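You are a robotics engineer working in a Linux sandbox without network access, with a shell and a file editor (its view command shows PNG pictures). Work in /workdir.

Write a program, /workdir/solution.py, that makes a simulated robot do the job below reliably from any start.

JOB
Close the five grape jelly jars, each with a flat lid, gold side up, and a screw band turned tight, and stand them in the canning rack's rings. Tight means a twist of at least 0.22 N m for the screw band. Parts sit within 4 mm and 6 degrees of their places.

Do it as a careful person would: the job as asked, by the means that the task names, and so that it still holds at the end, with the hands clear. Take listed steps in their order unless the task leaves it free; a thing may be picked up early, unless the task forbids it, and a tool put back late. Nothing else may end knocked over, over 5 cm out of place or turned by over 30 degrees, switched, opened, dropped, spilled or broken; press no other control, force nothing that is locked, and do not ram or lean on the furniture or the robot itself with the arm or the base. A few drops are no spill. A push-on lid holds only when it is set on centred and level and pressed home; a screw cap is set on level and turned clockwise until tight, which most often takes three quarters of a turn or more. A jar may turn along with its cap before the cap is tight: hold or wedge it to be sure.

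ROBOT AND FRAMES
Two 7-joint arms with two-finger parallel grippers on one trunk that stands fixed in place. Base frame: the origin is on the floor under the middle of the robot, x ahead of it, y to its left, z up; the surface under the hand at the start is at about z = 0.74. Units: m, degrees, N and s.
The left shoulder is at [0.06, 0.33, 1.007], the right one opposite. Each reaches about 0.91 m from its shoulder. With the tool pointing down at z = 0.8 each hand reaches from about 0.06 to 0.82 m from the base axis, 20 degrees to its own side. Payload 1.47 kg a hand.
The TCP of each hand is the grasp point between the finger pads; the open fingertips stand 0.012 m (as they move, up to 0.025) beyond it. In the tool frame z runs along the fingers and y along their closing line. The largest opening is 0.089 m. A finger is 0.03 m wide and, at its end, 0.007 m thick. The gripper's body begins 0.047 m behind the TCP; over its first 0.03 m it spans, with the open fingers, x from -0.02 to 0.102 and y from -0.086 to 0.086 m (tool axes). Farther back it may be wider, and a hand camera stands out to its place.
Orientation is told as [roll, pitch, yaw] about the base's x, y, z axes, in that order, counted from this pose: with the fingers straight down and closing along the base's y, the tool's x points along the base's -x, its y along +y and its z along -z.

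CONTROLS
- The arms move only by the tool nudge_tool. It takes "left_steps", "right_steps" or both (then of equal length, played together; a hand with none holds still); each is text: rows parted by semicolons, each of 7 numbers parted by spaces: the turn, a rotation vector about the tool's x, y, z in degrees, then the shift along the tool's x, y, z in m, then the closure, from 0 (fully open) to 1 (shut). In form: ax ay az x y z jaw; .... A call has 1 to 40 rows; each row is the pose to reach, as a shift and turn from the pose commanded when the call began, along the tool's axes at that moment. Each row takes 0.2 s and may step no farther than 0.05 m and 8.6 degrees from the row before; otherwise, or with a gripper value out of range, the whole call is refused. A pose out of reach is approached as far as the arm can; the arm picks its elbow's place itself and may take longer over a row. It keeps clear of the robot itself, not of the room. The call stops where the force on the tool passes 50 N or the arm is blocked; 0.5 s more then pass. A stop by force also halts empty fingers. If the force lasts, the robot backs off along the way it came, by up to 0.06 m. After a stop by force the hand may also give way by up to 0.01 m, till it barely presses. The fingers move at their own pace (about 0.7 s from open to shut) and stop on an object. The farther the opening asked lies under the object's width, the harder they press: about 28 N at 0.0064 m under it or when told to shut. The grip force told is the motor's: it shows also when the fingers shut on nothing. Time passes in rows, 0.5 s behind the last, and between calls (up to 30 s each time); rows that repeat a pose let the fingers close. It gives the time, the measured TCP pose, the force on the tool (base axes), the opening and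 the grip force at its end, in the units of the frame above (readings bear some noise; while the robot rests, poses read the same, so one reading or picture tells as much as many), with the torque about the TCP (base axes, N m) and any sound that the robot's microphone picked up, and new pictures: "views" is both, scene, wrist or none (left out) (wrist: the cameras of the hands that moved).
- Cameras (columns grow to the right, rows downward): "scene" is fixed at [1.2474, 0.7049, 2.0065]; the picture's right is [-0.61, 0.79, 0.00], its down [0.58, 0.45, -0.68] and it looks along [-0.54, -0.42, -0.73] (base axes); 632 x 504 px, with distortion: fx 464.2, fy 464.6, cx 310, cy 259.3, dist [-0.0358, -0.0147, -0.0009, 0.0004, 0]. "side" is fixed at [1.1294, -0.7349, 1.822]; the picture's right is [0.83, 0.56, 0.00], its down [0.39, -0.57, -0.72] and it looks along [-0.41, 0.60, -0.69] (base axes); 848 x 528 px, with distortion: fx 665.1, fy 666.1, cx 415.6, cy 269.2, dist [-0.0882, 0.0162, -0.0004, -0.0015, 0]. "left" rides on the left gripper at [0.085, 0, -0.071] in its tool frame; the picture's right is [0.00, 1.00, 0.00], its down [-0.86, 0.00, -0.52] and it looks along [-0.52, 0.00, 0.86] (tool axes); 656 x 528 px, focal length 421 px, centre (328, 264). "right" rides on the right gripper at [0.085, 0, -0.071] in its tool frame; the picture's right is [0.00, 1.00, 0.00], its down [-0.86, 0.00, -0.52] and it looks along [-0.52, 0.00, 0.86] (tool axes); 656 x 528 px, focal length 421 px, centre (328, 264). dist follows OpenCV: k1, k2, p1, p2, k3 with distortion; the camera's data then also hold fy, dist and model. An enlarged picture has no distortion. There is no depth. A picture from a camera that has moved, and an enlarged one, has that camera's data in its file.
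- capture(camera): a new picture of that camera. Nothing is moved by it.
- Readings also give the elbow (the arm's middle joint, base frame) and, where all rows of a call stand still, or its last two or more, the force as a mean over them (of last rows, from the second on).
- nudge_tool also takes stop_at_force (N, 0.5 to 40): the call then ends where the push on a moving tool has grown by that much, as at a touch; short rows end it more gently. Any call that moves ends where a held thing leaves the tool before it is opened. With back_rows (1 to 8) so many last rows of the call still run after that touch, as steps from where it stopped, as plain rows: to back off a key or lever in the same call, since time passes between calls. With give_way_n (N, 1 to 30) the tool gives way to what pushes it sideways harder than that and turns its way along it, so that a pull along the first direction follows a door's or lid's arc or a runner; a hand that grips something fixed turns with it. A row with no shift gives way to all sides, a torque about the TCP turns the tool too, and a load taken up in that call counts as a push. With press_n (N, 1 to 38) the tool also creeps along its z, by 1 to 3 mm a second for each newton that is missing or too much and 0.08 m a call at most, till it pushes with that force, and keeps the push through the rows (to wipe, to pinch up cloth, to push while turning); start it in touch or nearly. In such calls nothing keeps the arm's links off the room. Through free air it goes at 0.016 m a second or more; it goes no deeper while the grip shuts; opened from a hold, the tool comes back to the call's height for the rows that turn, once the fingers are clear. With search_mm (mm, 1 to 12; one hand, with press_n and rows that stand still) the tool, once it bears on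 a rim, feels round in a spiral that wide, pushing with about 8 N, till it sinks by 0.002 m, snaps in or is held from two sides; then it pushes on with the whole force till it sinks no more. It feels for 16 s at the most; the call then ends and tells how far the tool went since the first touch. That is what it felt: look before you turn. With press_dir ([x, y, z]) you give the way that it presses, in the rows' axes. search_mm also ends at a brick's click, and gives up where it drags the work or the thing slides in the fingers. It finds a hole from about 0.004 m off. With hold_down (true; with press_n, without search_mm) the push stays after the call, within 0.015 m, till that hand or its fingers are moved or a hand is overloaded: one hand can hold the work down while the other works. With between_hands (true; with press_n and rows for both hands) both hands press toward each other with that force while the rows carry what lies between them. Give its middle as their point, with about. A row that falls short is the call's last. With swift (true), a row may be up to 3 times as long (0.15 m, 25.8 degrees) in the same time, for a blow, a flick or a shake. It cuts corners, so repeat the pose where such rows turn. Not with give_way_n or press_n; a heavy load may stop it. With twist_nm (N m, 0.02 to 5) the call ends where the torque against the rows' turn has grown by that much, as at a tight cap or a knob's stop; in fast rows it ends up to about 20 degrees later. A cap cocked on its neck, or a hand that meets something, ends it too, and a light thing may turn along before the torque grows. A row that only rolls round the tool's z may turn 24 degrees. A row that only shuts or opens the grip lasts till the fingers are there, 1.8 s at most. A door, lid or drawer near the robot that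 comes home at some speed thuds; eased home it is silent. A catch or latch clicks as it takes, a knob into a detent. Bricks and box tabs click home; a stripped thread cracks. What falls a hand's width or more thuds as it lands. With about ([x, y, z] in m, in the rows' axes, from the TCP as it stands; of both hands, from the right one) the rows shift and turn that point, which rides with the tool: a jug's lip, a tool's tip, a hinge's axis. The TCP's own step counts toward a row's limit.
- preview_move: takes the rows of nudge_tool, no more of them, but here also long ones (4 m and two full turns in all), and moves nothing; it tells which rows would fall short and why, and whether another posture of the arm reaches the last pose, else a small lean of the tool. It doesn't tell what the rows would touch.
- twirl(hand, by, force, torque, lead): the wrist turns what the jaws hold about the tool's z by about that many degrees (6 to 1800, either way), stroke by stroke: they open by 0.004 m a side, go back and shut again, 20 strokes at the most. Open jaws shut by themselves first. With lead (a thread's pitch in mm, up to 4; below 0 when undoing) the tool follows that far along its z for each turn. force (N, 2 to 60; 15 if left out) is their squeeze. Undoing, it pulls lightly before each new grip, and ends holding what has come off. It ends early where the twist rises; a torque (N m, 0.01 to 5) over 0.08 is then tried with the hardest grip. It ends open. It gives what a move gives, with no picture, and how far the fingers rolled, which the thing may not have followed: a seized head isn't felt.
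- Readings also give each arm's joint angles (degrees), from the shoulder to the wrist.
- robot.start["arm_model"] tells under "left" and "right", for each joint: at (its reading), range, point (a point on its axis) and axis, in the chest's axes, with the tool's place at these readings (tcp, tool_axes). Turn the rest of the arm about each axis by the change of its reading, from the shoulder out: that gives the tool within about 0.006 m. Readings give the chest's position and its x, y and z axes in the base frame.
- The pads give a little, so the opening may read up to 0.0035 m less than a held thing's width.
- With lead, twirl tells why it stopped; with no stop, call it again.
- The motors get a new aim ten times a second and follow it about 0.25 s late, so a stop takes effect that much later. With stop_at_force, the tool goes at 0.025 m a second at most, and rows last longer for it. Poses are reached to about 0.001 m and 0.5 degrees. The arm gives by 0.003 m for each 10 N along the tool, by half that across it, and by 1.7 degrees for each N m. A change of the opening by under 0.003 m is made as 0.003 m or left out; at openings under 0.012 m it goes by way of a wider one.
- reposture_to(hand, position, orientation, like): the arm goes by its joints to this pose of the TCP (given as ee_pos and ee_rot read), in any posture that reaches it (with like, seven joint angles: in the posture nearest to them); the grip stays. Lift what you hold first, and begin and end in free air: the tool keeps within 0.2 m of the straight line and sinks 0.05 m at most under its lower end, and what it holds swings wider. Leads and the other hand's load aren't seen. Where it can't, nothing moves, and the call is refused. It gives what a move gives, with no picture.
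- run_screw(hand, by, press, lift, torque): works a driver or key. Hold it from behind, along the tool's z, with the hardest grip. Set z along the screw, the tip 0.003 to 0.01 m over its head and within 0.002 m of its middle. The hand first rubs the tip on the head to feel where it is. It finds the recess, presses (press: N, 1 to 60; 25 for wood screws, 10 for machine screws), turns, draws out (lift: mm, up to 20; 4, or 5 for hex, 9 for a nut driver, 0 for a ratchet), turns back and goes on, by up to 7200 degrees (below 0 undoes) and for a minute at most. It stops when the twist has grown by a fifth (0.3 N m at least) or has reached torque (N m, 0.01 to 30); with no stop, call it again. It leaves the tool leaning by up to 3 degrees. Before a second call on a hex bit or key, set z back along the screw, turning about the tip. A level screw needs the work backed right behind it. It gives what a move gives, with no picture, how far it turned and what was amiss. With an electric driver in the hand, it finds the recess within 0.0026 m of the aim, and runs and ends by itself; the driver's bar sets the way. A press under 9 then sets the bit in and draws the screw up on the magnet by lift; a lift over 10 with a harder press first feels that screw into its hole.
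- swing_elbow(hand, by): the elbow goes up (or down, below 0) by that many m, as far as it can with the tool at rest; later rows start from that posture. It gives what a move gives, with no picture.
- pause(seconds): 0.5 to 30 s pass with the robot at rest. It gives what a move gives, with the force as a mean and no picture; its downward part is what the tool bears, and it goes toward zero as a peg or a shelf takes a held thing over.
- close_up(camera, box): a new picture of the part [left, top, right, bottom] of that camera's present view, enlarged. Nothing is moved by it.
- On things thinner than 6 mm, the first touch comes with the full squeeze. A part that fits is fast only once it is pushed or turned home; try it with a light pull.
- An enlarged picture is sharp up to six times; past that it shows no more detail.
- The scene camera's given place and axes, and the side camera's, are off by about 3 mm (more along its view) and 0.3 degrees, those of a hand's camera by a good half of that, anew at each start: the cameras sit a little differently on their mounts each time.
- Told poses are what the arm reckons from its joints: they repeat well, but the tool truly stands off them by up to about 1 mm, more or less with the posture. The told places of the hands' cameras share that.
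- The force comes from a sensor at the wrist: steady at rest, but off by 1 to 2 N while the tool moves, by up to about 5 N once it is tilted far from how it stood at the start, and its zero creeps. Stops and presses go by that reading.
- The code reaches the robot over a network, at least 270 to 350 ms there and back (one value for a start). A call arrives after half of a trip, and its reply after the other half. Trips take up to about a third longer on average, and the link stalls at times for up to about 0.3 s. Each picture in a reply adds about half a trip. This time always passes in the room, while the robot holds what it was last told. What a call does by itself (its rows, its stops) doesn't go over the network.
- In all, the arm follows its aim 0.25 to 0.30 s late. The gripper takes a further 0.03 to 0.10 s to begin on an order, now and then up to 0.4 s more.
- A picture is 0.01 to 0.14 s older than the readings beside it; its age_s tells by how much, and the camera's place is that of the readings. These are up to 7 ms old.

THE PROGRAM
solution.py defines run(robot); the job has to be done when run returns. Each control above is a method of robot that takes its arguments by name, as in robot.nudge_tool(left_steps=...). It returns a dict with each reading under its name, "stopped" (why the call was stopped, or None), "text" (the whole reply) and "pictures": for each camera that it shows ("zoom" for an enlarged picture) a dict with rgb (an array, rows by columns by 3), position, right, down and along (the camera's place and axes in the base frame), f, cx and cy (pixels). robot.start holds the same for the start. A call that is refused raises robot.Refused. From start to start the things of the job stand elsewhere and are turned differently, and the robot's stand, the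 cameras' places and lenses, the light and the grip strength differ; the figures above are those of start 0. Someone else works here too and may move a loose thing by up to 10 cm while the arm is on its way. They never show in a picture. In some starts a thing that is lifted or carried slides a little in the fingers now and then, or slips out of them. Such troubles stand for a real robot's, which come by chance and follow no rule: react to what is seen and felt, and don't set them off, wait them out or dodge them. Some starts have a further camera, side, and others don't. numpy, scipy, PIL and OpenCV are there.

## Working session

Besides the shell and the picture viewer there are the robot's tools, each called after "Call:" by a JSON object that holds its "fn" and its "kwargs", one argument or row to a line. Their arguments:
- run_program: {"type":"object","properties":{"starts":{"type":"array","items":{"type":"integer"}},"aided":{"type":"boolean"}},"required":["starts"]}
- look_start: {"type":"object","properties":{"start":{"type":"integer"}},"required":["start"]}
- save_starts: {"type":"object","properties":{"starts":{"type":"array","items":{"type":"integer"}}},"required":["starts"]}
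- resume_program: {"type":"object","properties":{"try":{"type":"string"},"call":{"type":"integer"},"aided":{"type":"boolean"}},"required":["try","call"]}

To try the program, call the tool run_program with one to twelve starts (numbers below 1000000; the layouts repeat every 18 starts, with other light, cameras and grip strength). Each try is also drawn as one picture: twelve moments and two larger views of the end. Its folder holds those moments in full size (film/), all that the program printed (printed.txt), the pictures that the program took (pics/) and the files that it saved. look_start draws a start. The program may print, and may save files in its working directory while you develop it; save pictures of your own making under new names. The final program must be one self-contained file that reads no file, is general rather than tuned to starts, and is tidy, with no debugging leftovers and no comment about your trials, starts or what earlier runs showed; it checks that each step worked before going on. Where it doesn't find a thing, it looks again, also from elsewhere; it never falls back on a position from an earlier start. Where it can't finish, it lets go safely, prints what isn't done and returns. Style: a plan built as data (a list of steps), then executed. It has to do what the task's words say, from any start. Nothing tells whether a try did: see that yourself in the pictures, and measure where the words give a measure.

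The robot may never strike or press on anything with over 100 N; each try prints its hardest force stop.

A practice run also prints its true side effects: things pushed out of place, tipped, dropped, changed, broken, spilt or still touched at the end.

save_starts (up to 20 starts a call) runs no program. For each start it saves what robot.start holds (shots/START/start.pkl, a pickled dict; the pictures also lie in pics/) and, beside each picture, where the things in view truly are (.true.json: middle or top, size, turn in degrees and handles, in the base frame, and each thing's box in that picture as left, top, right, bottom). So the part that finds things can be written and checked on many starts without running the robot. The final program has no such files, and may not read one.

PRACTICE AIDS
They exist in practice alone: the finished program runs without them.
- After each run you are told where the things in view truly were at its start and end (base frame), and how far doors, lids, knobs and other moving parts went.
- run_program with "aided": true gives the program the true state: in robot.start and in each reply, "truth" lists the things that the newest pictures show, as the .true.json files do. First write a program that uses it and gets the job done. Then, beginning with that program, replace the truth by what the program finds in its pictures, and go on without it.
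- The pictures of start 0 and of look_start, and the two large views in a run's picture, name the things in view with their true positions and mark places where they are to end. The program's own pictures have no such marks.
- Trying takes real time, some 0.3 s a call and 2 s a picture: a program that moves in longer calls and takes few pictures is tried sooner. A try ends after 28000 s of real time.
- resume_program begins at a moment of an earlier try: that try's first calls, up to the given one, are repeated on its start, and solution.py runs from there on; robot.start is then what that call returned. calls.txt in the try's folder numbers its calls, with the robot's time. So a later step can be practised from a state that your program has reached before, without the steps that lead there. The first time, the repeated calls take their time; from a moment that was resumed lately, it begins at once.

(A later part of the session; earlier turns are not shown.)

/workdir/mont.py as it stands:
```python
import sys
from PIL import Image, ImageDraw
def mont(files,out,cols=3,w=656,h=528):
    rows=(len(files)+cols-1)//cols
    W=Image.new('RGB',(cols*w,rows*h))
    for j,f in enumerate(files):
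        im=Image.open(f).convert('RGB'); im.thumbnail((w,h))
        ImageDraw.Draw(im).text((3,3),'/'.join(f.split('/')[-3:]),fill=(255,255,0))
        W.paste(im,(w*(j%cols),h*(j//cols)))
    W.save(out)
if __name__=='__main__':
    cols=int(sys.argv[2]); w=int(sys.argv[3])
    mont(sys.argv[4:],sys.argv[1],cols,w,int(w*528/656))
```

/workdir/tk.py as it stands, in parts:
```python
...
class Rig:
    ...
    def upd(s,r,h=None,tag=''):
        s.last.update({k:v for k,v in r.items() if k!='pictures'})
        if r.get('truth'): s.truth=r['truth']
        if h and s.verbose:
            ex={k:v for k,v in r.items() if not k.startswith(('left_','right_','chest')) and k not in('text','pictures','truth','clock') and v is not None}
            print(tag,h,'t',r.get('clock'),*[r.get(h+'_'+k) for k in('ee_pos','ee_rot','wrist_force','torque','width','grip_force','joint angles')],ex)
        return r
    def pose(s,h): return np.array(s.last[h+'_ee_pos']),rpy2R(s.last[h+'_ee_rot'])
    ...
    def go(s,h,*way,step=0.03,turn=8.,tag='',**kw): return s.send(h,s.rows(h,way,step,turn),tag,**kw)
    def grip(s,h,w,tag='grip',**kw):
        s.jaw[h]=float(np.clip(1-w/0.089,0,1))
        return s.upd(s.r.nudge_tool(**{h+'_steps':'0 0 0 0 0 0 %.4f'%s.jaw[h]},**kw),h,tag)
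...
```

Call:
{"fn": "run_program", "kwargs": {
  "starts": [0],
  "aided": true
}}

```text
start 0: the program ran to its end; ended at 81 s after 42 calls; force stops 0; side effects: jl band0 is still touched; picture: runs/004_start0/film.png
truly, at the start (base frame, m): canning rack middle [0.669, 0.177, 0.771], turned -92.0 degrees; grape jelly jar middle [0.499, 0.5, 0.796], turned 160.0 degrees; flat lid middle [0.67, -0.005, 0.758], turned -90.0 degrees; grape jelly jar middle [0.59, 0.371, 0.796], turned 11.0 degrees; flat lid middle [0.67, -0.095, 0.758], turned -90.0 degrees; grape jelly jar middle [0.61, 0.47, 0.796], turned -90.0 degrees; flat lid middle [0.67, -0.185, 0.758], turned -90.0 degrees; grape jelly jar middle [0.729, 0.579, 0.796], turned -150.0 degrees; flat lid middle [0.751, -0.05, 0.758], turned -90.0 degrees; grape jelly jar middle [0.688, 0.39, 0.796], turned -98.0 degrees; flat lid middle [0.751, -0.14, 0.758], turned -90.0 degrees; screw band middle [0.508, -0.005, 0.757], turned -90.0 degrees; screw band middle [0.508, -0.095, 0.757], turned -90.0 degrees; screw band middle [0.508, -0.185, 0.757], turned -90.0 degrees; screw band middle [0.588, -0.05, 0.757], turned -90.0 degrees; screw band middle [0.588, -0.18, 0.757], turned 177.0 degrees
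truly, at the end (base frame, m): canning rack middle [0.669, 0.177, 0.771], turned -92.0 degrees; grape jelly jar middle [0.499, 0.5, 0.796], turned 160.0 degrees; flat lid middle [0.67, -0.005, 0.758], turned -90.0 degrees; grape jelly jar middle [0.48, 0.139, 0.788], turned 11.0 degrees; flat lid middle [0.481, 0.14, 0.836], turned -88.0 degrees; grape jelly jar middle [0.61, 0.47, 0.796], turned -90.0 degrees; flat lid middle [0.67, -0.185, 0.758], turned -90.0 degrees; grape jelly jar middle [0.729, 0.579, 0.796], turned -150.0 degrees; flat lid middle [0.751, -0.05, 0.758], turned -90.0 degrees; grape jelly jar middle [0.688, 0.39, 0.796], turned -98.0 degrees; flat lid middle [0.751, -0.14, 0.758], turned -90.0 degrees; screw band middle [0.48, 0.139, 0.837], turned -90.0 degrees; screw band middle [0.508, -0.095, 0.757], turned -90.0 degrees; screw band middle [0.508, -0.185, 0.757], turned -90.0 degrees; screw band middle [0.588, -0.05, 0.757], turned -90.0 degrees; screw band middle [0.588, -0.18, 0.757], turned 177.0 degrees
TRUTH {'name': 'flat lid', 'centre': [0.481, 0.14, 0.836], 'size': [0.06, 0.06, 0.004], 'yaw': -88.0, 'tilt': 0, 'foot_top_z': [0.834, 0.838]}
 right t 65.5 [0.5093, -0.0039, 0.8069] [0.3, 0.1, -149.7] [0.2, 0.0, 0.1] [0.01, 0.03, -0.01] 0.0799 0.0 [25.8, 28.1, 11.3, 107.5, -7.9, 45.0, 11.1] {"right joints allow a turn about the tool's z of": [200.0, -220.0]}
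 right t 68.1 [0.5079, -0.0056, 0.7692] [-0.2, 0.0, -150.1] [-0.3, -0.1, 0.2] [0.0, -0.05, -0.01] 0.0799 0.0 [26.0, 32.0, 10.6, 108.6, -8.5, 40.1, 11.7] {"right joints allow a turn about the tool's z of": [200.0, -220.0]}
grip right t 70.1 [0.508, -0.0056, 0.7696] [-0.2, 0.1, -150.1] [-0.3, -0.2, 0.2] [0.01, -0.03, -0.01] 0.0656 27.9 [26.0, 32.0, 10.7, 108.6, -8.5, 40.1, 11.7] {"right joints allow a turn about the tool's z of": [200.0, -220.0]}
 right t 73.4 [0.48, 0.1396, 0.868] [-0.2, 0.1, -150.1] [-0.2, -0.1, 0.2] [0.02, -0.03, -0.01] 0.0656 27.7 [37.6, 37.1, 14.2, 82.4, -9.6, 61.5, 23.8] {"right joints allow a turn about the tool's z of": [170.0, -220.0]}
    TRUTH {'name': 'grape jelly jar', 'centre': [0.48, 0.139, 0.788], 'size': [0.064, 0.064, 0.096], 'yaw': 11.0, 'tilt': 0, 'foot_top_z': [0.74, 0.836]}
    TRUTH {'name': 'flat lid', 'centre': [0.481, 0.14, 0.836], 'size': [0.06, 0.06, 0.004], 'yaw': -88.0, 'tilt': 0, 'foot_top_z': [0.834, 0.838]}
    TRUTH {'name': 'screw band', 'centre': [0.48, 0.139, 0.855], 'size': [0.066, 0.066, 0.018], 'yaw': -90.0, 'tilt': 0, 'foot_top_z': [0.846, 0.864]}
 right t 79.5 [0.4798, 0.1392, 0.8499] [-0.2, 0.1, -150.2] [-0.2, 0.1, 0.2] [0.03, -0.01, -0.02] 0.0656 28.2 [37.7, 38.3, 14.0, 83.6, -9.9, 59.2, 24.0] {'stopped': "stopped in row 22 (right hand): the force on the tool changed by as much as was asked; the commanded pose now lies on the row's line, as far along as the tool got", "right joints allow a turn about the tool's z of": [170.0, -220.0], 'stopped in row 22 (right hand)': "the force on the tool changed by as much as was asked; the commanded pose now lies on the row's line, as far along as the tool got"}
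    TRUTH {'name': 'grape jelly jar', 'centre': [0.48, 0.139, 0.788], 'size': [0.064, 0.064, 0.096], 'yaw': 11.0, 'tilt': 0, 'foot_top_z': [0.74, 0.836]}
    TRUTH {'name': 'flat lid', 'centre': [0.481, 0.14, 0.836], 'size': [0.06, 0.06, 0.004], 'yaw': -88.0, 'tilt': 0, 'foot_top_z': [0.834, 0.838]}
    TRUTH {'name': 'screw band', 'centre': [0.48, 0.139, 0.837], 'size': [0.066, 0.066, 0.018], 'yaw': -90.0, 'tilt': 0, 'foot_top_z': [0.829, 0.846]}
```

```bash
cd /workdir; sed 's/"[a-z]* joints allow[^]]*\]//' runs/004_start0/printed.txt | cut -c1-260; ls runs/004_start0/pics | grep png | tr '\n' ' '; python3 mont.py v/a.png 3 656 $(ls runs/004_start0/pics/*_zoom.png); python3 mont.py v/b.png 4 492 $(ls runs/004_start0/pics/*_{left,right}.png | grep -v 000_)
```

```text
left [  0.  -16.5   0.  128.4  -0.   68.    0. ] 2.923665965330725e-16
repose left t 4.1 [0.4498, 0.33, 1.0005] [0.0, 0.2, 180.0] [-0.2, 0.2, 0.0] [-0.02, -0.02, -0.01] 0.0888 0.0 [0.6, -16.7, -0.6, 128.6, -0.1, 67.9, 0.1] {}
right [ -0.  -16.5  -0.  128.4   0.   68.   -0. ] 2.2830778811212945e-16
repose right t 8.0 [0.4502, -0.3303, 0.9995] [0.0, -0.1, 179.9] [0.1, 0.1, -0.3] [-0.03, 0.01, 0.0] 0.0888 0.1 [0.2, -16.3, -0.3, 128.3, -0.1, 68.1, 0.2] {}
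 left t 11.6 [0.5892, 0.3719, 0.9023] [0.1, -0.2, 180.0] [-0.2, -0.1, -0.2] [0.01, -0.01, -0.01] 0.0888 0.0 [-1.8, 15.3, -3.0, 108.6, 1.0, 56.3, -5.2] {}
 left t 16.2 [0.5904, 0.37, 0.8142] [0.1, -0.2, 180.0] [-0.1, 0.4, -0.1] [-0.07, 0.0, 0.01] 0.0888 0.1 [-1.9, 23.3, -2.6, 113.0, 1.6, 43.8, -5.5] {}
grip left t 18.9 [0.5903, 0.3709, 0.8147] [0.2, -0.1, 180.0] [0.5, 0.5, 0.1] [-0.1, -0.02, 0.01] 0.0624 28.0 [-2.0, 23.2, -2.6, 113.1, 1.8, 43.8, -5.7] {}
 left t 20.7 [0.5898, 0.3709, 0.8439] [-0.1, 0.0, 180.0] [0.0, -0.1, -4.2] [0.02, -0.01, 0.0] 0.0624 27.6 [-1.7, 20.1, -2.8, 112.3, 1.2, 47.6, -5.2] {}
pause left t 22.1 [0.59, 0.3708, 0.8439] [-0.1, 0.1, 180.0] [-0.1, -0.2, -4.2] [0.03, -0.01, 0.01] 0.0624 27.9 [-1.8, 20.1, -2.8, 112.3, 1.2, 47.6, -5.2] {}
 left t 26.7 [0.4804, 0.1393, 0.8153] [-0.1, 0.2, 179.9] [-0.4, 0.3, -3.7] [-0.04, -0.05, 0.01] 0.0624 27.8 [14.6, 12.1, 9.9, 129.7, -3.6, 38.3, 27.1] {}
 left t 29.0 [0.4803, 0.1395, 0.8071] [-0.1, 0.1, 180.0] [0.1, 0.1, -3.1] [-0.01, 0.03, 0.0] 0.0624 27.7 [14.6, 13.2, 9.8, 129.9, -3.9, 37.1, 27.2] {'stopped': "stopped in row 7 (left hand): the force on the tool changed by as much as was asked; the commanded 
grip left t 30.6 [0.4803, 0.1395, 0.8071] [-0.1, 0.1, 180.0] [0.1, 0.3, 0.0] [-0.05, 0.02, 0.0] 0.0888 0.1 [14.6, 13.2, 9.8, 129.9, -3.9, 37.1, 27.2] {}
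 left t 34.4 [0.4501, 0.4003, 1.0008] [0.1, -0.1, -179.8] [0.0, 0.1, 0.0] [0.0, 0.0, 0.01] 0.0888 0.0 [-0.6, -15.3, -8.7, 127.0, -2.4, 68.3, -8.0] {}
    TRUTH {'name': 'grape jelly jar', 'centre': [0.48, 0.139, 0.788], 'size': [0.064, 0.064, 0.096], 'yaw': 11.0, 'tilt': 0, 'foot_top_z': [0.74, 0.836]}
 right t 38.5 [0.6705, -0.0952, 0.8387] [0.2, -0.1, -150.1] [0.0, 0.0, 0.4] [0.01, -0.02, -0.01] 0.0759 0.0 [14.9, 44.2, 9.1, 74.8, -7.4, 61.7, -4.9] {}
 right t 40.5 [0.6691, -0.0945, 0.7771] [-0.2, 0.1, -150.1] [0.1, 0.0, 0.1] [0.01, 0.01, 0.0] 0.0759 0.0 [15.0, 48.8, 8.7, 77.5, -7.8, 54.3, -4.6] {}
 right t 43.1 [0.6699, -0.0949, 0.7653] [-0.1, 0.0, -150.1] [-0.2, -0.2, 0.4] [0.0, -0.05, 0.0] 0.0759 0.4 [15.1, 50.1, 8.5, 77.2, -8.0, 53.3, -4.6] {'stopped': "stopped in row 9 (right hand): the force on the tool changed by as much as was asked; the commande
 right t 45.2 [0.67, -0.0947, 0.7707] [-0.2, 0.1, -150.1] [-0.3, 0.0, -0.6] [-0.01, -0.04, -0.01] 0.0759 0.2 [15.0, 49.5, 8.6, 77.3, -7.9, 53.7, -4.7] {}
grip right t 46.8 [0.6699, -0.0947, 0.7706] [-0.2, 0.1, -149.6] [-0.2, -0.2, 0.3] [0.02, -0.03, -0.01] 0.0591 17.8 [14.9, 49.5, 8.7, 77.3, -8.0, 53.7, -5.1] {}
 right t 49.5 [0.6697, -0.095, 0.8899] [0.3, 0.0, -150.1] [0.0, 0.0, 0.0] [-0.01, 0.0, -0.01] 0.0591 17.7 [15.1, 41.1, 9.2, 71.5, -6.9, 67.9, -5.2] {}
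    TRUTH {'name': 'flat lid', 'centre': [0.67, -0.095, 0.877], 'size': [0.06, 0.06, 0.004], 'yaw': -91.0, 'tilt': 0, 'foot_top_z': [0.875, 0.879]}
[0.48  0.139 0.788]
 right t 55.0 [0.4803, 0.1405, 0.8614] [-0.1, -0.1, -150.1] [-0.3, -0.1, -0.1] [0.01, -0.04, -0.01] 0.0591 17.6 [38.0, 37.9, 13.8, 82.1, -9.5, 61.2, 23.7] {}
 right t 58.1 [0.481, 0.1397, 0.8562] [-0.1, -0.1, -150.1] [-0.1, 0.0, 0.1] [0.0, -0.04, -0.01] 0.0591 17.9 [38.0, 38.2, 13.7, 82.5, -9.6, 60.5, 23.7] {'stopped': "stopped in row 7 (right hand): the force on the tool changed by as much as was asked; the comman
    TRUTH {'name': 'grape jelly jar', 'centre': [0.48, 0.139, 0.788], 'size': [0.064, 0.064, 0.096], 'yaw': 11.0, 'tilt': 0, 'foot_top_z': [0.74, 0.836]}
    TRUTH {'name': 'flat lid', 'centre': [0.481, 0.14, 0.844], 'size': [0.06, 0.06, 0.004], 'yaw': -90.0, 'tilt': 0, 'foot_top_z': [0.842, 0.846]}
grip right t 60.1 [0.481, 0.1397, 0.8562] [-0.1, -0.1, -150.1] [-0.1, -0.1, 0.2] [0.0, -0.01, -0.01] 0.0748 0.1 [38.0, 38.2, 13.7, 82.5, -9.6, 60.5, 23.7] {}
 right t 61.5 [0.4793, 0.1383, 0.8959] [-0.1, -0.1, -150.1] [-0.1, -0.1, -0.3] [0.01, -0.01, -0.01] 0.0748 0.0 [37.9, 35.5, 14.1, 80.2, -8.8, 65.4, 23.2] {}
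    TRUTH {'name': 'grape jelly jar', 'centre': [0.48, 0.139, 0.788], 'size': [0.064, 0.064, 0.096], 'yaw': 11.0, 'tilt': 0, 'foot_top_z': [0.74, 0.836]}
    TRUTH {'name': 'flat lid', 'centre': [0.481, 0.14, 0.836], 'size': [0.06, 0.06, 0.004], 'yaw': -88.0, 'tilt': 0, 'foot_top_z': [0.834, 0.838]}
 right t 65.5 [0.5093, -0.0039, 0.8069] [0.3, 0.1, -149.7] [0.2, 0.0, 0.1] [0.01, 0.03, -0.01] 0.0799 0.0 [25.8, 28.1, 11.3, 107.5, -7.9, 45.0, 11.1] {}
 right t 68.1 [0.5079, -0.0056, 0.7692] [-0.2, 0.0, -150.1] [-0.3, -0.1, 0.2] [0.0, -0.05, -0.01] 0.0799 0.0 [26.0, 32.0, 10.6, 108.6, -8.5, 40.1, 11.7] {}
grip right t 70.1 [0.508, -0.0056, 0.7696] [-0.2, 0.1, -150.1] [-0.3, -0.2, 0.2] [0.01, -0.03, -0.01] 0.0656 27.9 [26.0, 32.0, 10.7, 108.6, -8.5, 40.1, 11.7] {}
 right t 73.4 [0.48, 0.1396, 0.868] [-0.2, 0.1, -150.1] [-0.2, -0.1, 0.2] [0.02, -0.03, -0.01] 0.0656 27.7 [37.6, 37.1, 14.2, 82.4, -9.6, 61.5, 23.8] {}
    TRUTH {'name': 'grape jelly jar', 'centre': [0.48, 0.139, 0.788], 'size': [0.064, 0.064, 0.096], 'yaw': 11.0, 'tilt': 0, 'foot_top_z': [0.74, 0.836]}
    TRUTH {'name': 'flat lid', 'centre': [0.481, 0.14, 0.836], 'size': [0.06, 0.06, 0.004], 'yaw': -88.0, 'tilt': 0, 'foot_top_z': [0.834, 0.838]}
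    TRUTH {'name': 'screw band', 'centre': [0.48, 0.139, 0.855], 'size': [0.066, 0.066, 0.018], 'yaw': -90.0, 'tilt': 0, 'foot_top_z': [0.846, 0.864]}
 right t 79.5 [0.4798, 0.1392, 0.8499] [-0.2, 0.1, -150.2] [-0.2, 0.1, 0.2] [0.03, -0.01, -0.02] 0.0656 28.2 [37.7, 38.3, 14.0, 83.6, -9.9, 59.2, 24.0] {'stopped': "stopped in row 22 (right hand): the force on the tool changed by as much as was asked; the comm
    TRUTH {'name': 'grape jelly jar', 'centre': [0.48, 0.139, 0.788], 'size': [0.064, 0.064, 0.096], 'yaw': 11.0, 'tilt': 0, 'foot_top_z': [0.74, 0.836]}
    TRUTH {'name': 'flat lid', 'centre': [0.481, 0.14, 0.836], 'size': [0.06, 0.06, 0.004], 'yaw': -88.0, 'tilt': 0, 'foot_top_z': [0.834, 0.838]}
    TRUTH {'name': 'screw band', 'centre': [0.48, 0.139, 0.837], 'size': [0.066, 0.066, 0.018], 'yaw': -90.0, 'tilt': 0, 'foot_top_z': [0.829, 0.846]}
000_left.png 000_right.png 000_scene.png 000_side.png 004_left.png 005_right.png 006_left.png 009_zoom.png 010_left.png 020_scene.png 021_right.png 024_right.png 025_zoom.png 027_right.png 029_zoom.png 030_right.png 031_zoom.png 032_scene.png 033_scene.png 034_right.png 035_zoom.png 036_right.png 038_scene.png 040_right.png 041_scene.png 042_zoom.png 043_right.png 046_right.png 047_right.png 049_scene.png 050_right.png 052_scene.png 053_zoom.png 
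```

View /workdir/v/a.png

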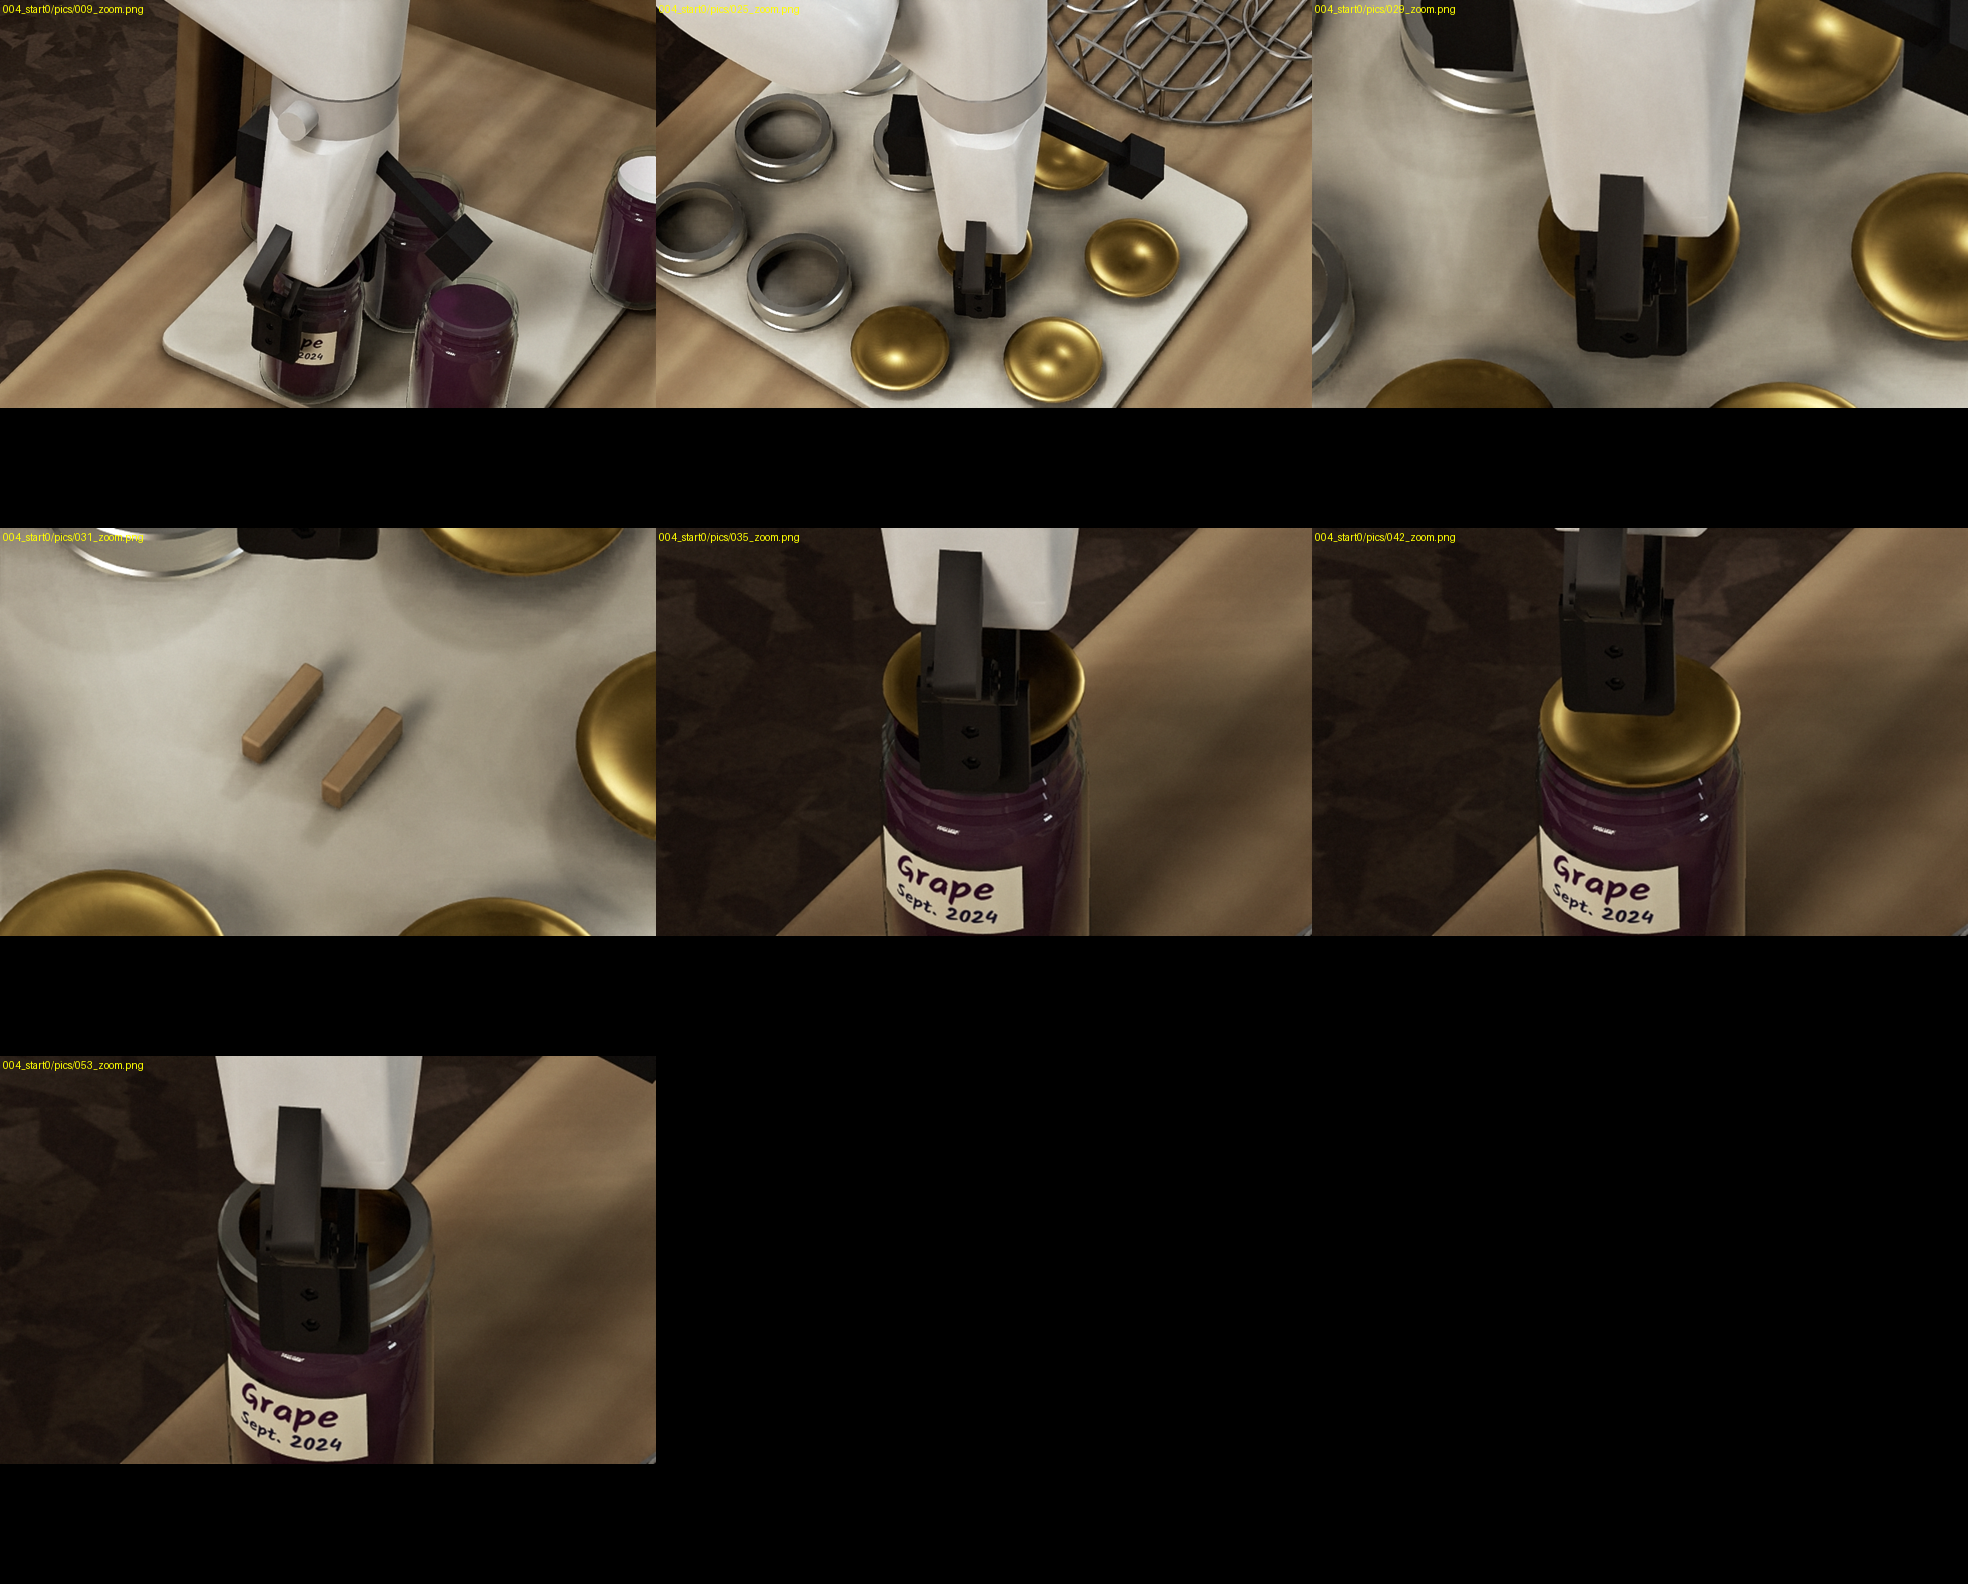

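View /workdir/v/b.png

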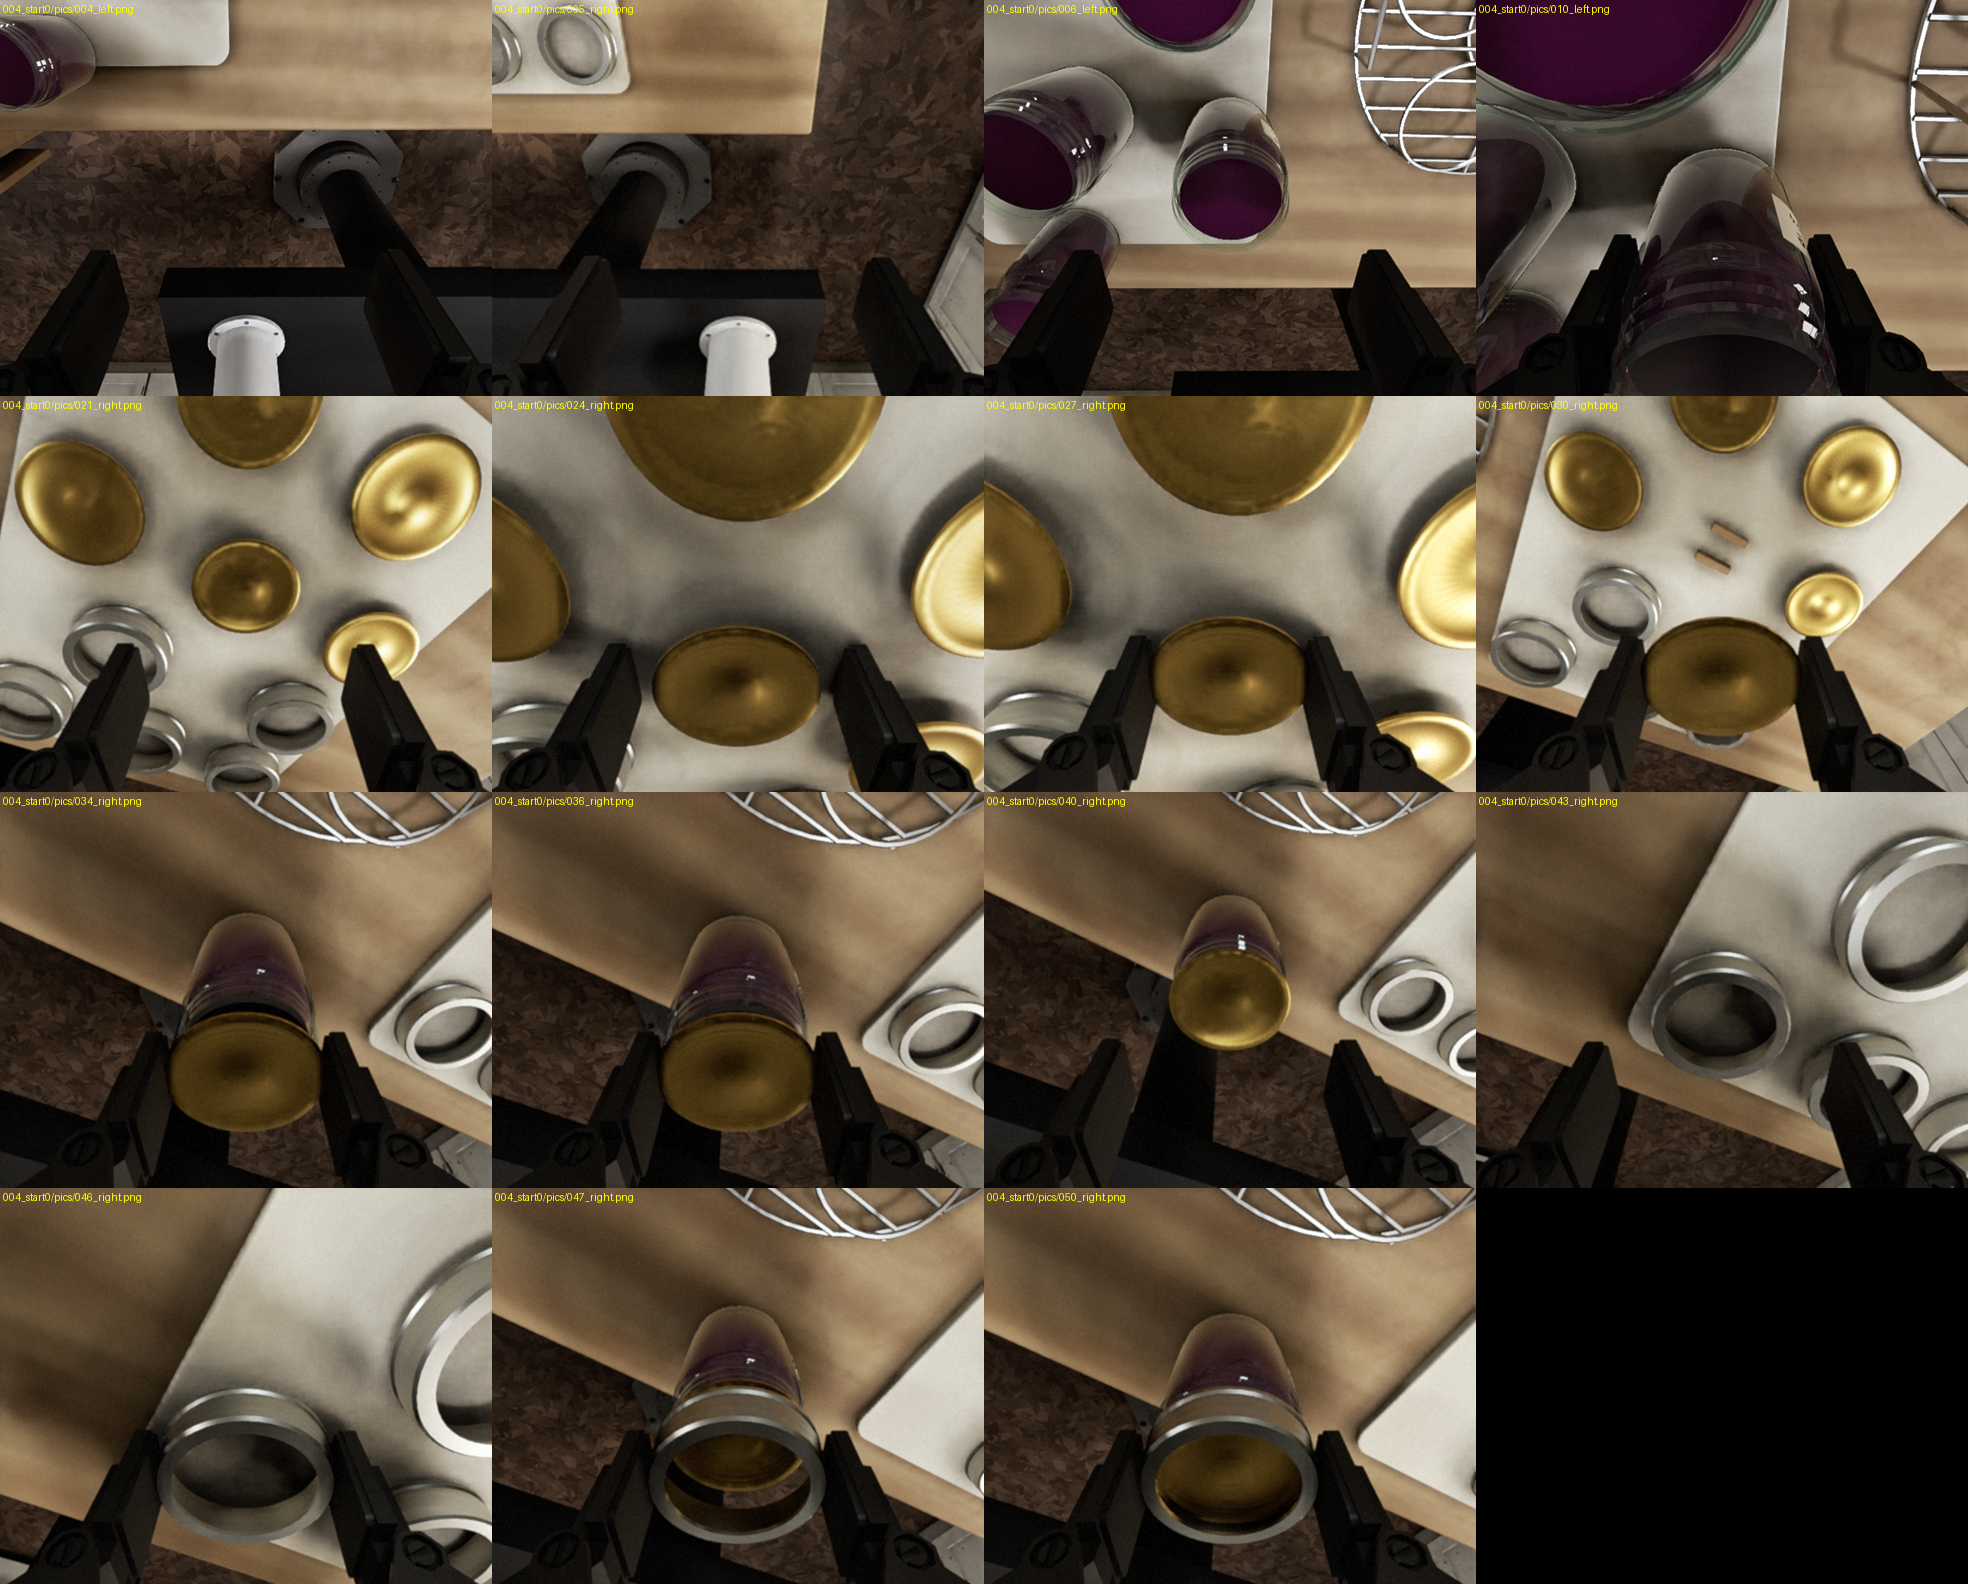

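```bash
cd /workdir; tail -4 runs/004_start0/calls.txt; sed -i "s/not k.startswith(('left_','right_','chest'))/not k.startswith(('left_','right_','chest','stopped in','left joints','right joints'))/" tk.py; cat > e2.py <<'E'
def run(robot):
    g=Rig(robot); h='right'
    g.upd(robot.pause(seconds=0.5),h); g.jaw[h]=1
    W=np.array([0.48,0.14,0.74])
    def tr():
        print('   ',[(x['name'][:5],x['centre'],x['yaw'],x['tilt']) for x in g.truth if np.linalg.norm(np.array(x['centre'][:2])-W[:2])<.04])
    g.upd(robot.nudge_tool(right_steps='0 0 0 0 0 0 1;0 0 0 0 0 0 1;0 0 0 0 0 0 1',press_n=10,views='wrist'),h,'press'); tr()
    for i in range(8):
        g.upd(robot.nudge_tool(right_steps='0 0 7 0 0 0 1;0 0 14 0 0 0 1;0 0 21 0 0 0 1',press_n=10,views='wrist'),h,'turn'); tr()
    for k in range(2):
        p,R=g.pose(h)
        g.grip(h,0.08)
        g.go(h,(None,R@Rot.from_euler('z',-170,degrees=True).as_matrix()),turn=20)
        g.grip(h,0)
        for i in range(8):
            r=g.upd(robot.nudge_tool(right_steps='0 0 7 0 0 0 1;0 0 14 0 0 0 1;0 0 21 0 0 0 1',press_n=10,views='wrist'),h,'turn'); tr()
E
cat tk.py e2.py > solution.py
```

```text
39 74.0 s capture
40 79.5 s nudge_tool
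41 80.2 s capture
42 80.8 s close_up
```

Call:
{"fn": "resume_program", "kwargs": {
  "try": "runs/004_start0",
  "call": 50,
  "aided": true
}}

```text
refused: call: 1 to 42 in that try
```

Call:
{"fn": "resume_program", "kwargs": {
  "try": "runs/004_start0",
  "call": 40,
  "aided": true
}}

```text
start 0: the program ran to its end; ended at 139 s after 32 calls; force stops 0; side effects: jl band0 is still touched; jl jar1 is still touched; picture: runs/005_start0/film.png
truly, at the start (base frame, m): canning rack middle [0.669, 0.177, 0.771], turned -92.0 degrees; grape jelly jar middle [0.499, 0.5, 0.796], turned 160.0 degrees; flat lid middle [0.67, -0.005, 0.758], turned -90.0 degrees; grape jelly jar middle [0.59, 0.371, 0.796], turned 11.0 degrees; flat lid middle [0.67, -0.095, 0.758], turned -90.0 degrees; grape jelly jar middle [0.61, 0.47, 0.796], turned -90.0 degrees; flat lid middle [0.67, -0.185, 0.758], turned -90.0 degrees; grape jelly jar middle [0.729, 0.579, 0.796], turned -150.0 degrees; flat lid middle [0.751, -0.05, 0.758], turned -90.0 degrees; grape jelly jar middle [0.688, 0.39, 0.796], turned -98.0 degrees; flat lid middle [0.751, -0.14, 0.758], turned -90.0 degrees; screw band middle [0.508, -0.005, 0.757], turned -90.0 degrees; screw band middle [0.508, -0.095, 0.757], turned -90.0 degrees; screw band middle [0.508, -0.185, 0.757], turned -90.0 degrees; screw band middle [0.588, -0.05, 0.757], turned -90.0 degrees; screw band middle [0.588, -0.18, 0.757], turned 177.0 degrees
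truly, at the end (base frame, m): canning rack middle [0.669, 0.177, 0.771], turned -92.0 degrees; grape jelly jar middle [0.499, 0.5, 0.796], turned 160.0 degrees; flat lid middle [0.67, -0.005, 0.758], turned -90.0 degrees; grape jelly jar middle [0.476, 0.138, 0.788], turned -130.0 degrees; flat lid middle [0.477, 0.137, 0.836], turned 133.0 degrees; grape jelly jar middle [0.61, 0.47, 0.796], turned -90.0 degrees; flat lid middle [0.67, -0.185, 0.758], turned -90.0 degrees; grape jelly jar middle [0.729, 0.579, 0.796], turned -150.0 degrees; flat lid middle [0.751, -0.05, 0.758], turned -90.0 degrees; grape jelly jar middle [0.688, 0.39, 0.796], turned -98.0 degrees; flat lid middle [0.751, -0.14, 0.758], turned -90.0 degrees; screw band middle [0.476, 0.138, 0.831], turned 127.0 degrees; screw band middle [0.508, -0.095, 0.757], turned -90.0 degrees; screw band middle [0.508, -0.185, 0.757], turned -90.0 degrees; screw band middle [0.588, -0.05, 0.757], turned -90.0 degrees; screw band middle [0.588, -0.18, 0.757], turned 177.0 degrees
1381, 0.8295] [0.7, 0.0, -145.8] [1.4, -0.4, 0.1] [-0.14, -0.12, 0.01] 0.0645 28.1 [42.1, 39.4, 8.3, 84.5, -7.1, 56.8, 18.2] {}
turn right t 126.1 [0.4797, 0.1406, 0.8288] [0.7, 0.3, -166.4] [-0.8, -1.7, 9.2] [-0.12, 0.11, 0.03] 0.0645 27.5 [45.2, 39.6, 4.4, 83.9, -4.2, 56.8, 37.3] {}
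    [('grape', [0.485, 0.142, 0.788], -15.0, 0), ('flat ', [0.485, 0.143, 0.836], -112.0, 0), ('screw', [0.485, 0.142, 0.831], -87.0, 0)]
turn right t 127.8 [0.4803, 0.1416, 0.8285] [0.4, 0.6, 172.6] [-0.1, 0.6, 8.9] [-0.21, 0.1, 0.03] 0.0645 27.7 [48.1, 39.6, 0.5, 83.9, -1.2, 56.5, 56.6] {}
    [('grape', [0.486, 0.141, 0.788], -17.0, 0), ('flat ', [0.486, 0.142, 0.836], -114.0, 0), ('screw', [0.486, 0.141, 0.831], -108.0, 0)]
turn right t 129.6 [0.4813, 0.1396, 0.8279] [0.0, 0.8, 151.5] [-0.2, -3.0, 9.4] [-0.01, -0.19, 0.0] 0.0645 27.8 [50.9, 39.5, -3.5, 84.3, 1.8, 56.2, 75.7] {}
    [('grape', [0.487, 0.138, 0.788], -30.0, 0), ('flat ', [0.487, 0.138, 0.836], -128.0, 0), ('screw', [0.487, 0.138, 0.831], -129.0, 0)]
turn right t 131.4 [0.4824, 0.1395, 0.8272] [-0.1, 0.6, 130.3] [0.3, -3.4, 9.5] [-0.02, -0.2, -0.01] 0.0645 28.1 [53.8, 39.9, -7.4, 83.9, 4.9, 56.5, 95.0] {}
    [('grape', [0.486, 0.136, 0.788], -48.0, 0), ('flat ', [0.487, 0.137, 0.836], -146.0, 0), ('screw', [0.486, 0.136, 0.831], -150.0, 0)]
turn right t 133.1 [0.4811, 0.1396, 0.8267] [-0.2, 0.7, 109.5] [0.1, -1.9, 8.8] [-0.04, 0.0, 0.05] 0.0645 27.7 [56.8, 40.2, -11.3, 83.9, 7.9, 56.8, 114.3] {}
    [('grape', [0.483, 0.135, 0.788], -68.0, 0), ('flat ', [0.484, 0.136, 0.836], -165.0, 0), ('screw', [0.483, 0.135, 0.831], -171.0, 0)]
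turn right t 134.9 [0.4807, 0.1398, 0.826] [-0.2, 0.3, 88.7] [0.9, -1.1, 9.4] [-0.19, 0.28, 0.08] 0.0645 27.7 [59.5, 40.7, -15.0, 83.9, 11.2, 57.0, 133.1] {}
    [('grape', [0.481, 0.135, 0.788], -88.0, 0), ('flat ', [0.482, 0.135, 0.836], 175.0, 0), ('screw', [0.481, 0.135, 0.831], 169.0, 0)]
turn right t 136.6 [0.4804, 0.1404, 0.8253] [-0.2, -0.1, 67.7] [-2.2, -1.1, 10.2] [-0.12, -0.05, 0.02] 0.064 28.1 [62.3, 41.2, -18.8, 84.2, 14.5, 56.9, 152.3] {}
    [('grape', [0.479, 0.136, 0.788], -109.0, 0), ('flat ', [0.48, 0.136, 0.836], 154.0, 0), ('screw', [0.479, 0.136, 0.831], 148.0, 0)]
turn right t 138.4 [0.4795, 0.1412, 0.8245] [-0.3, -0.2, 46.4] [-3.1, -1.2, 8.8] [0.06, 0.32, 0.05] 0.0645 27.9 [65.4, 41.9, -22.8, 84.1, 17.5, 57.3, 172.0] {}
    [('grape', [0.476, 0.138, 0.788], -130.0, 0), ('flat ', [0.477, 0.137, 0.836], 133.0, 0), ('screw', [0.476, 0.138, 0.831], 127.0, 0)]
```

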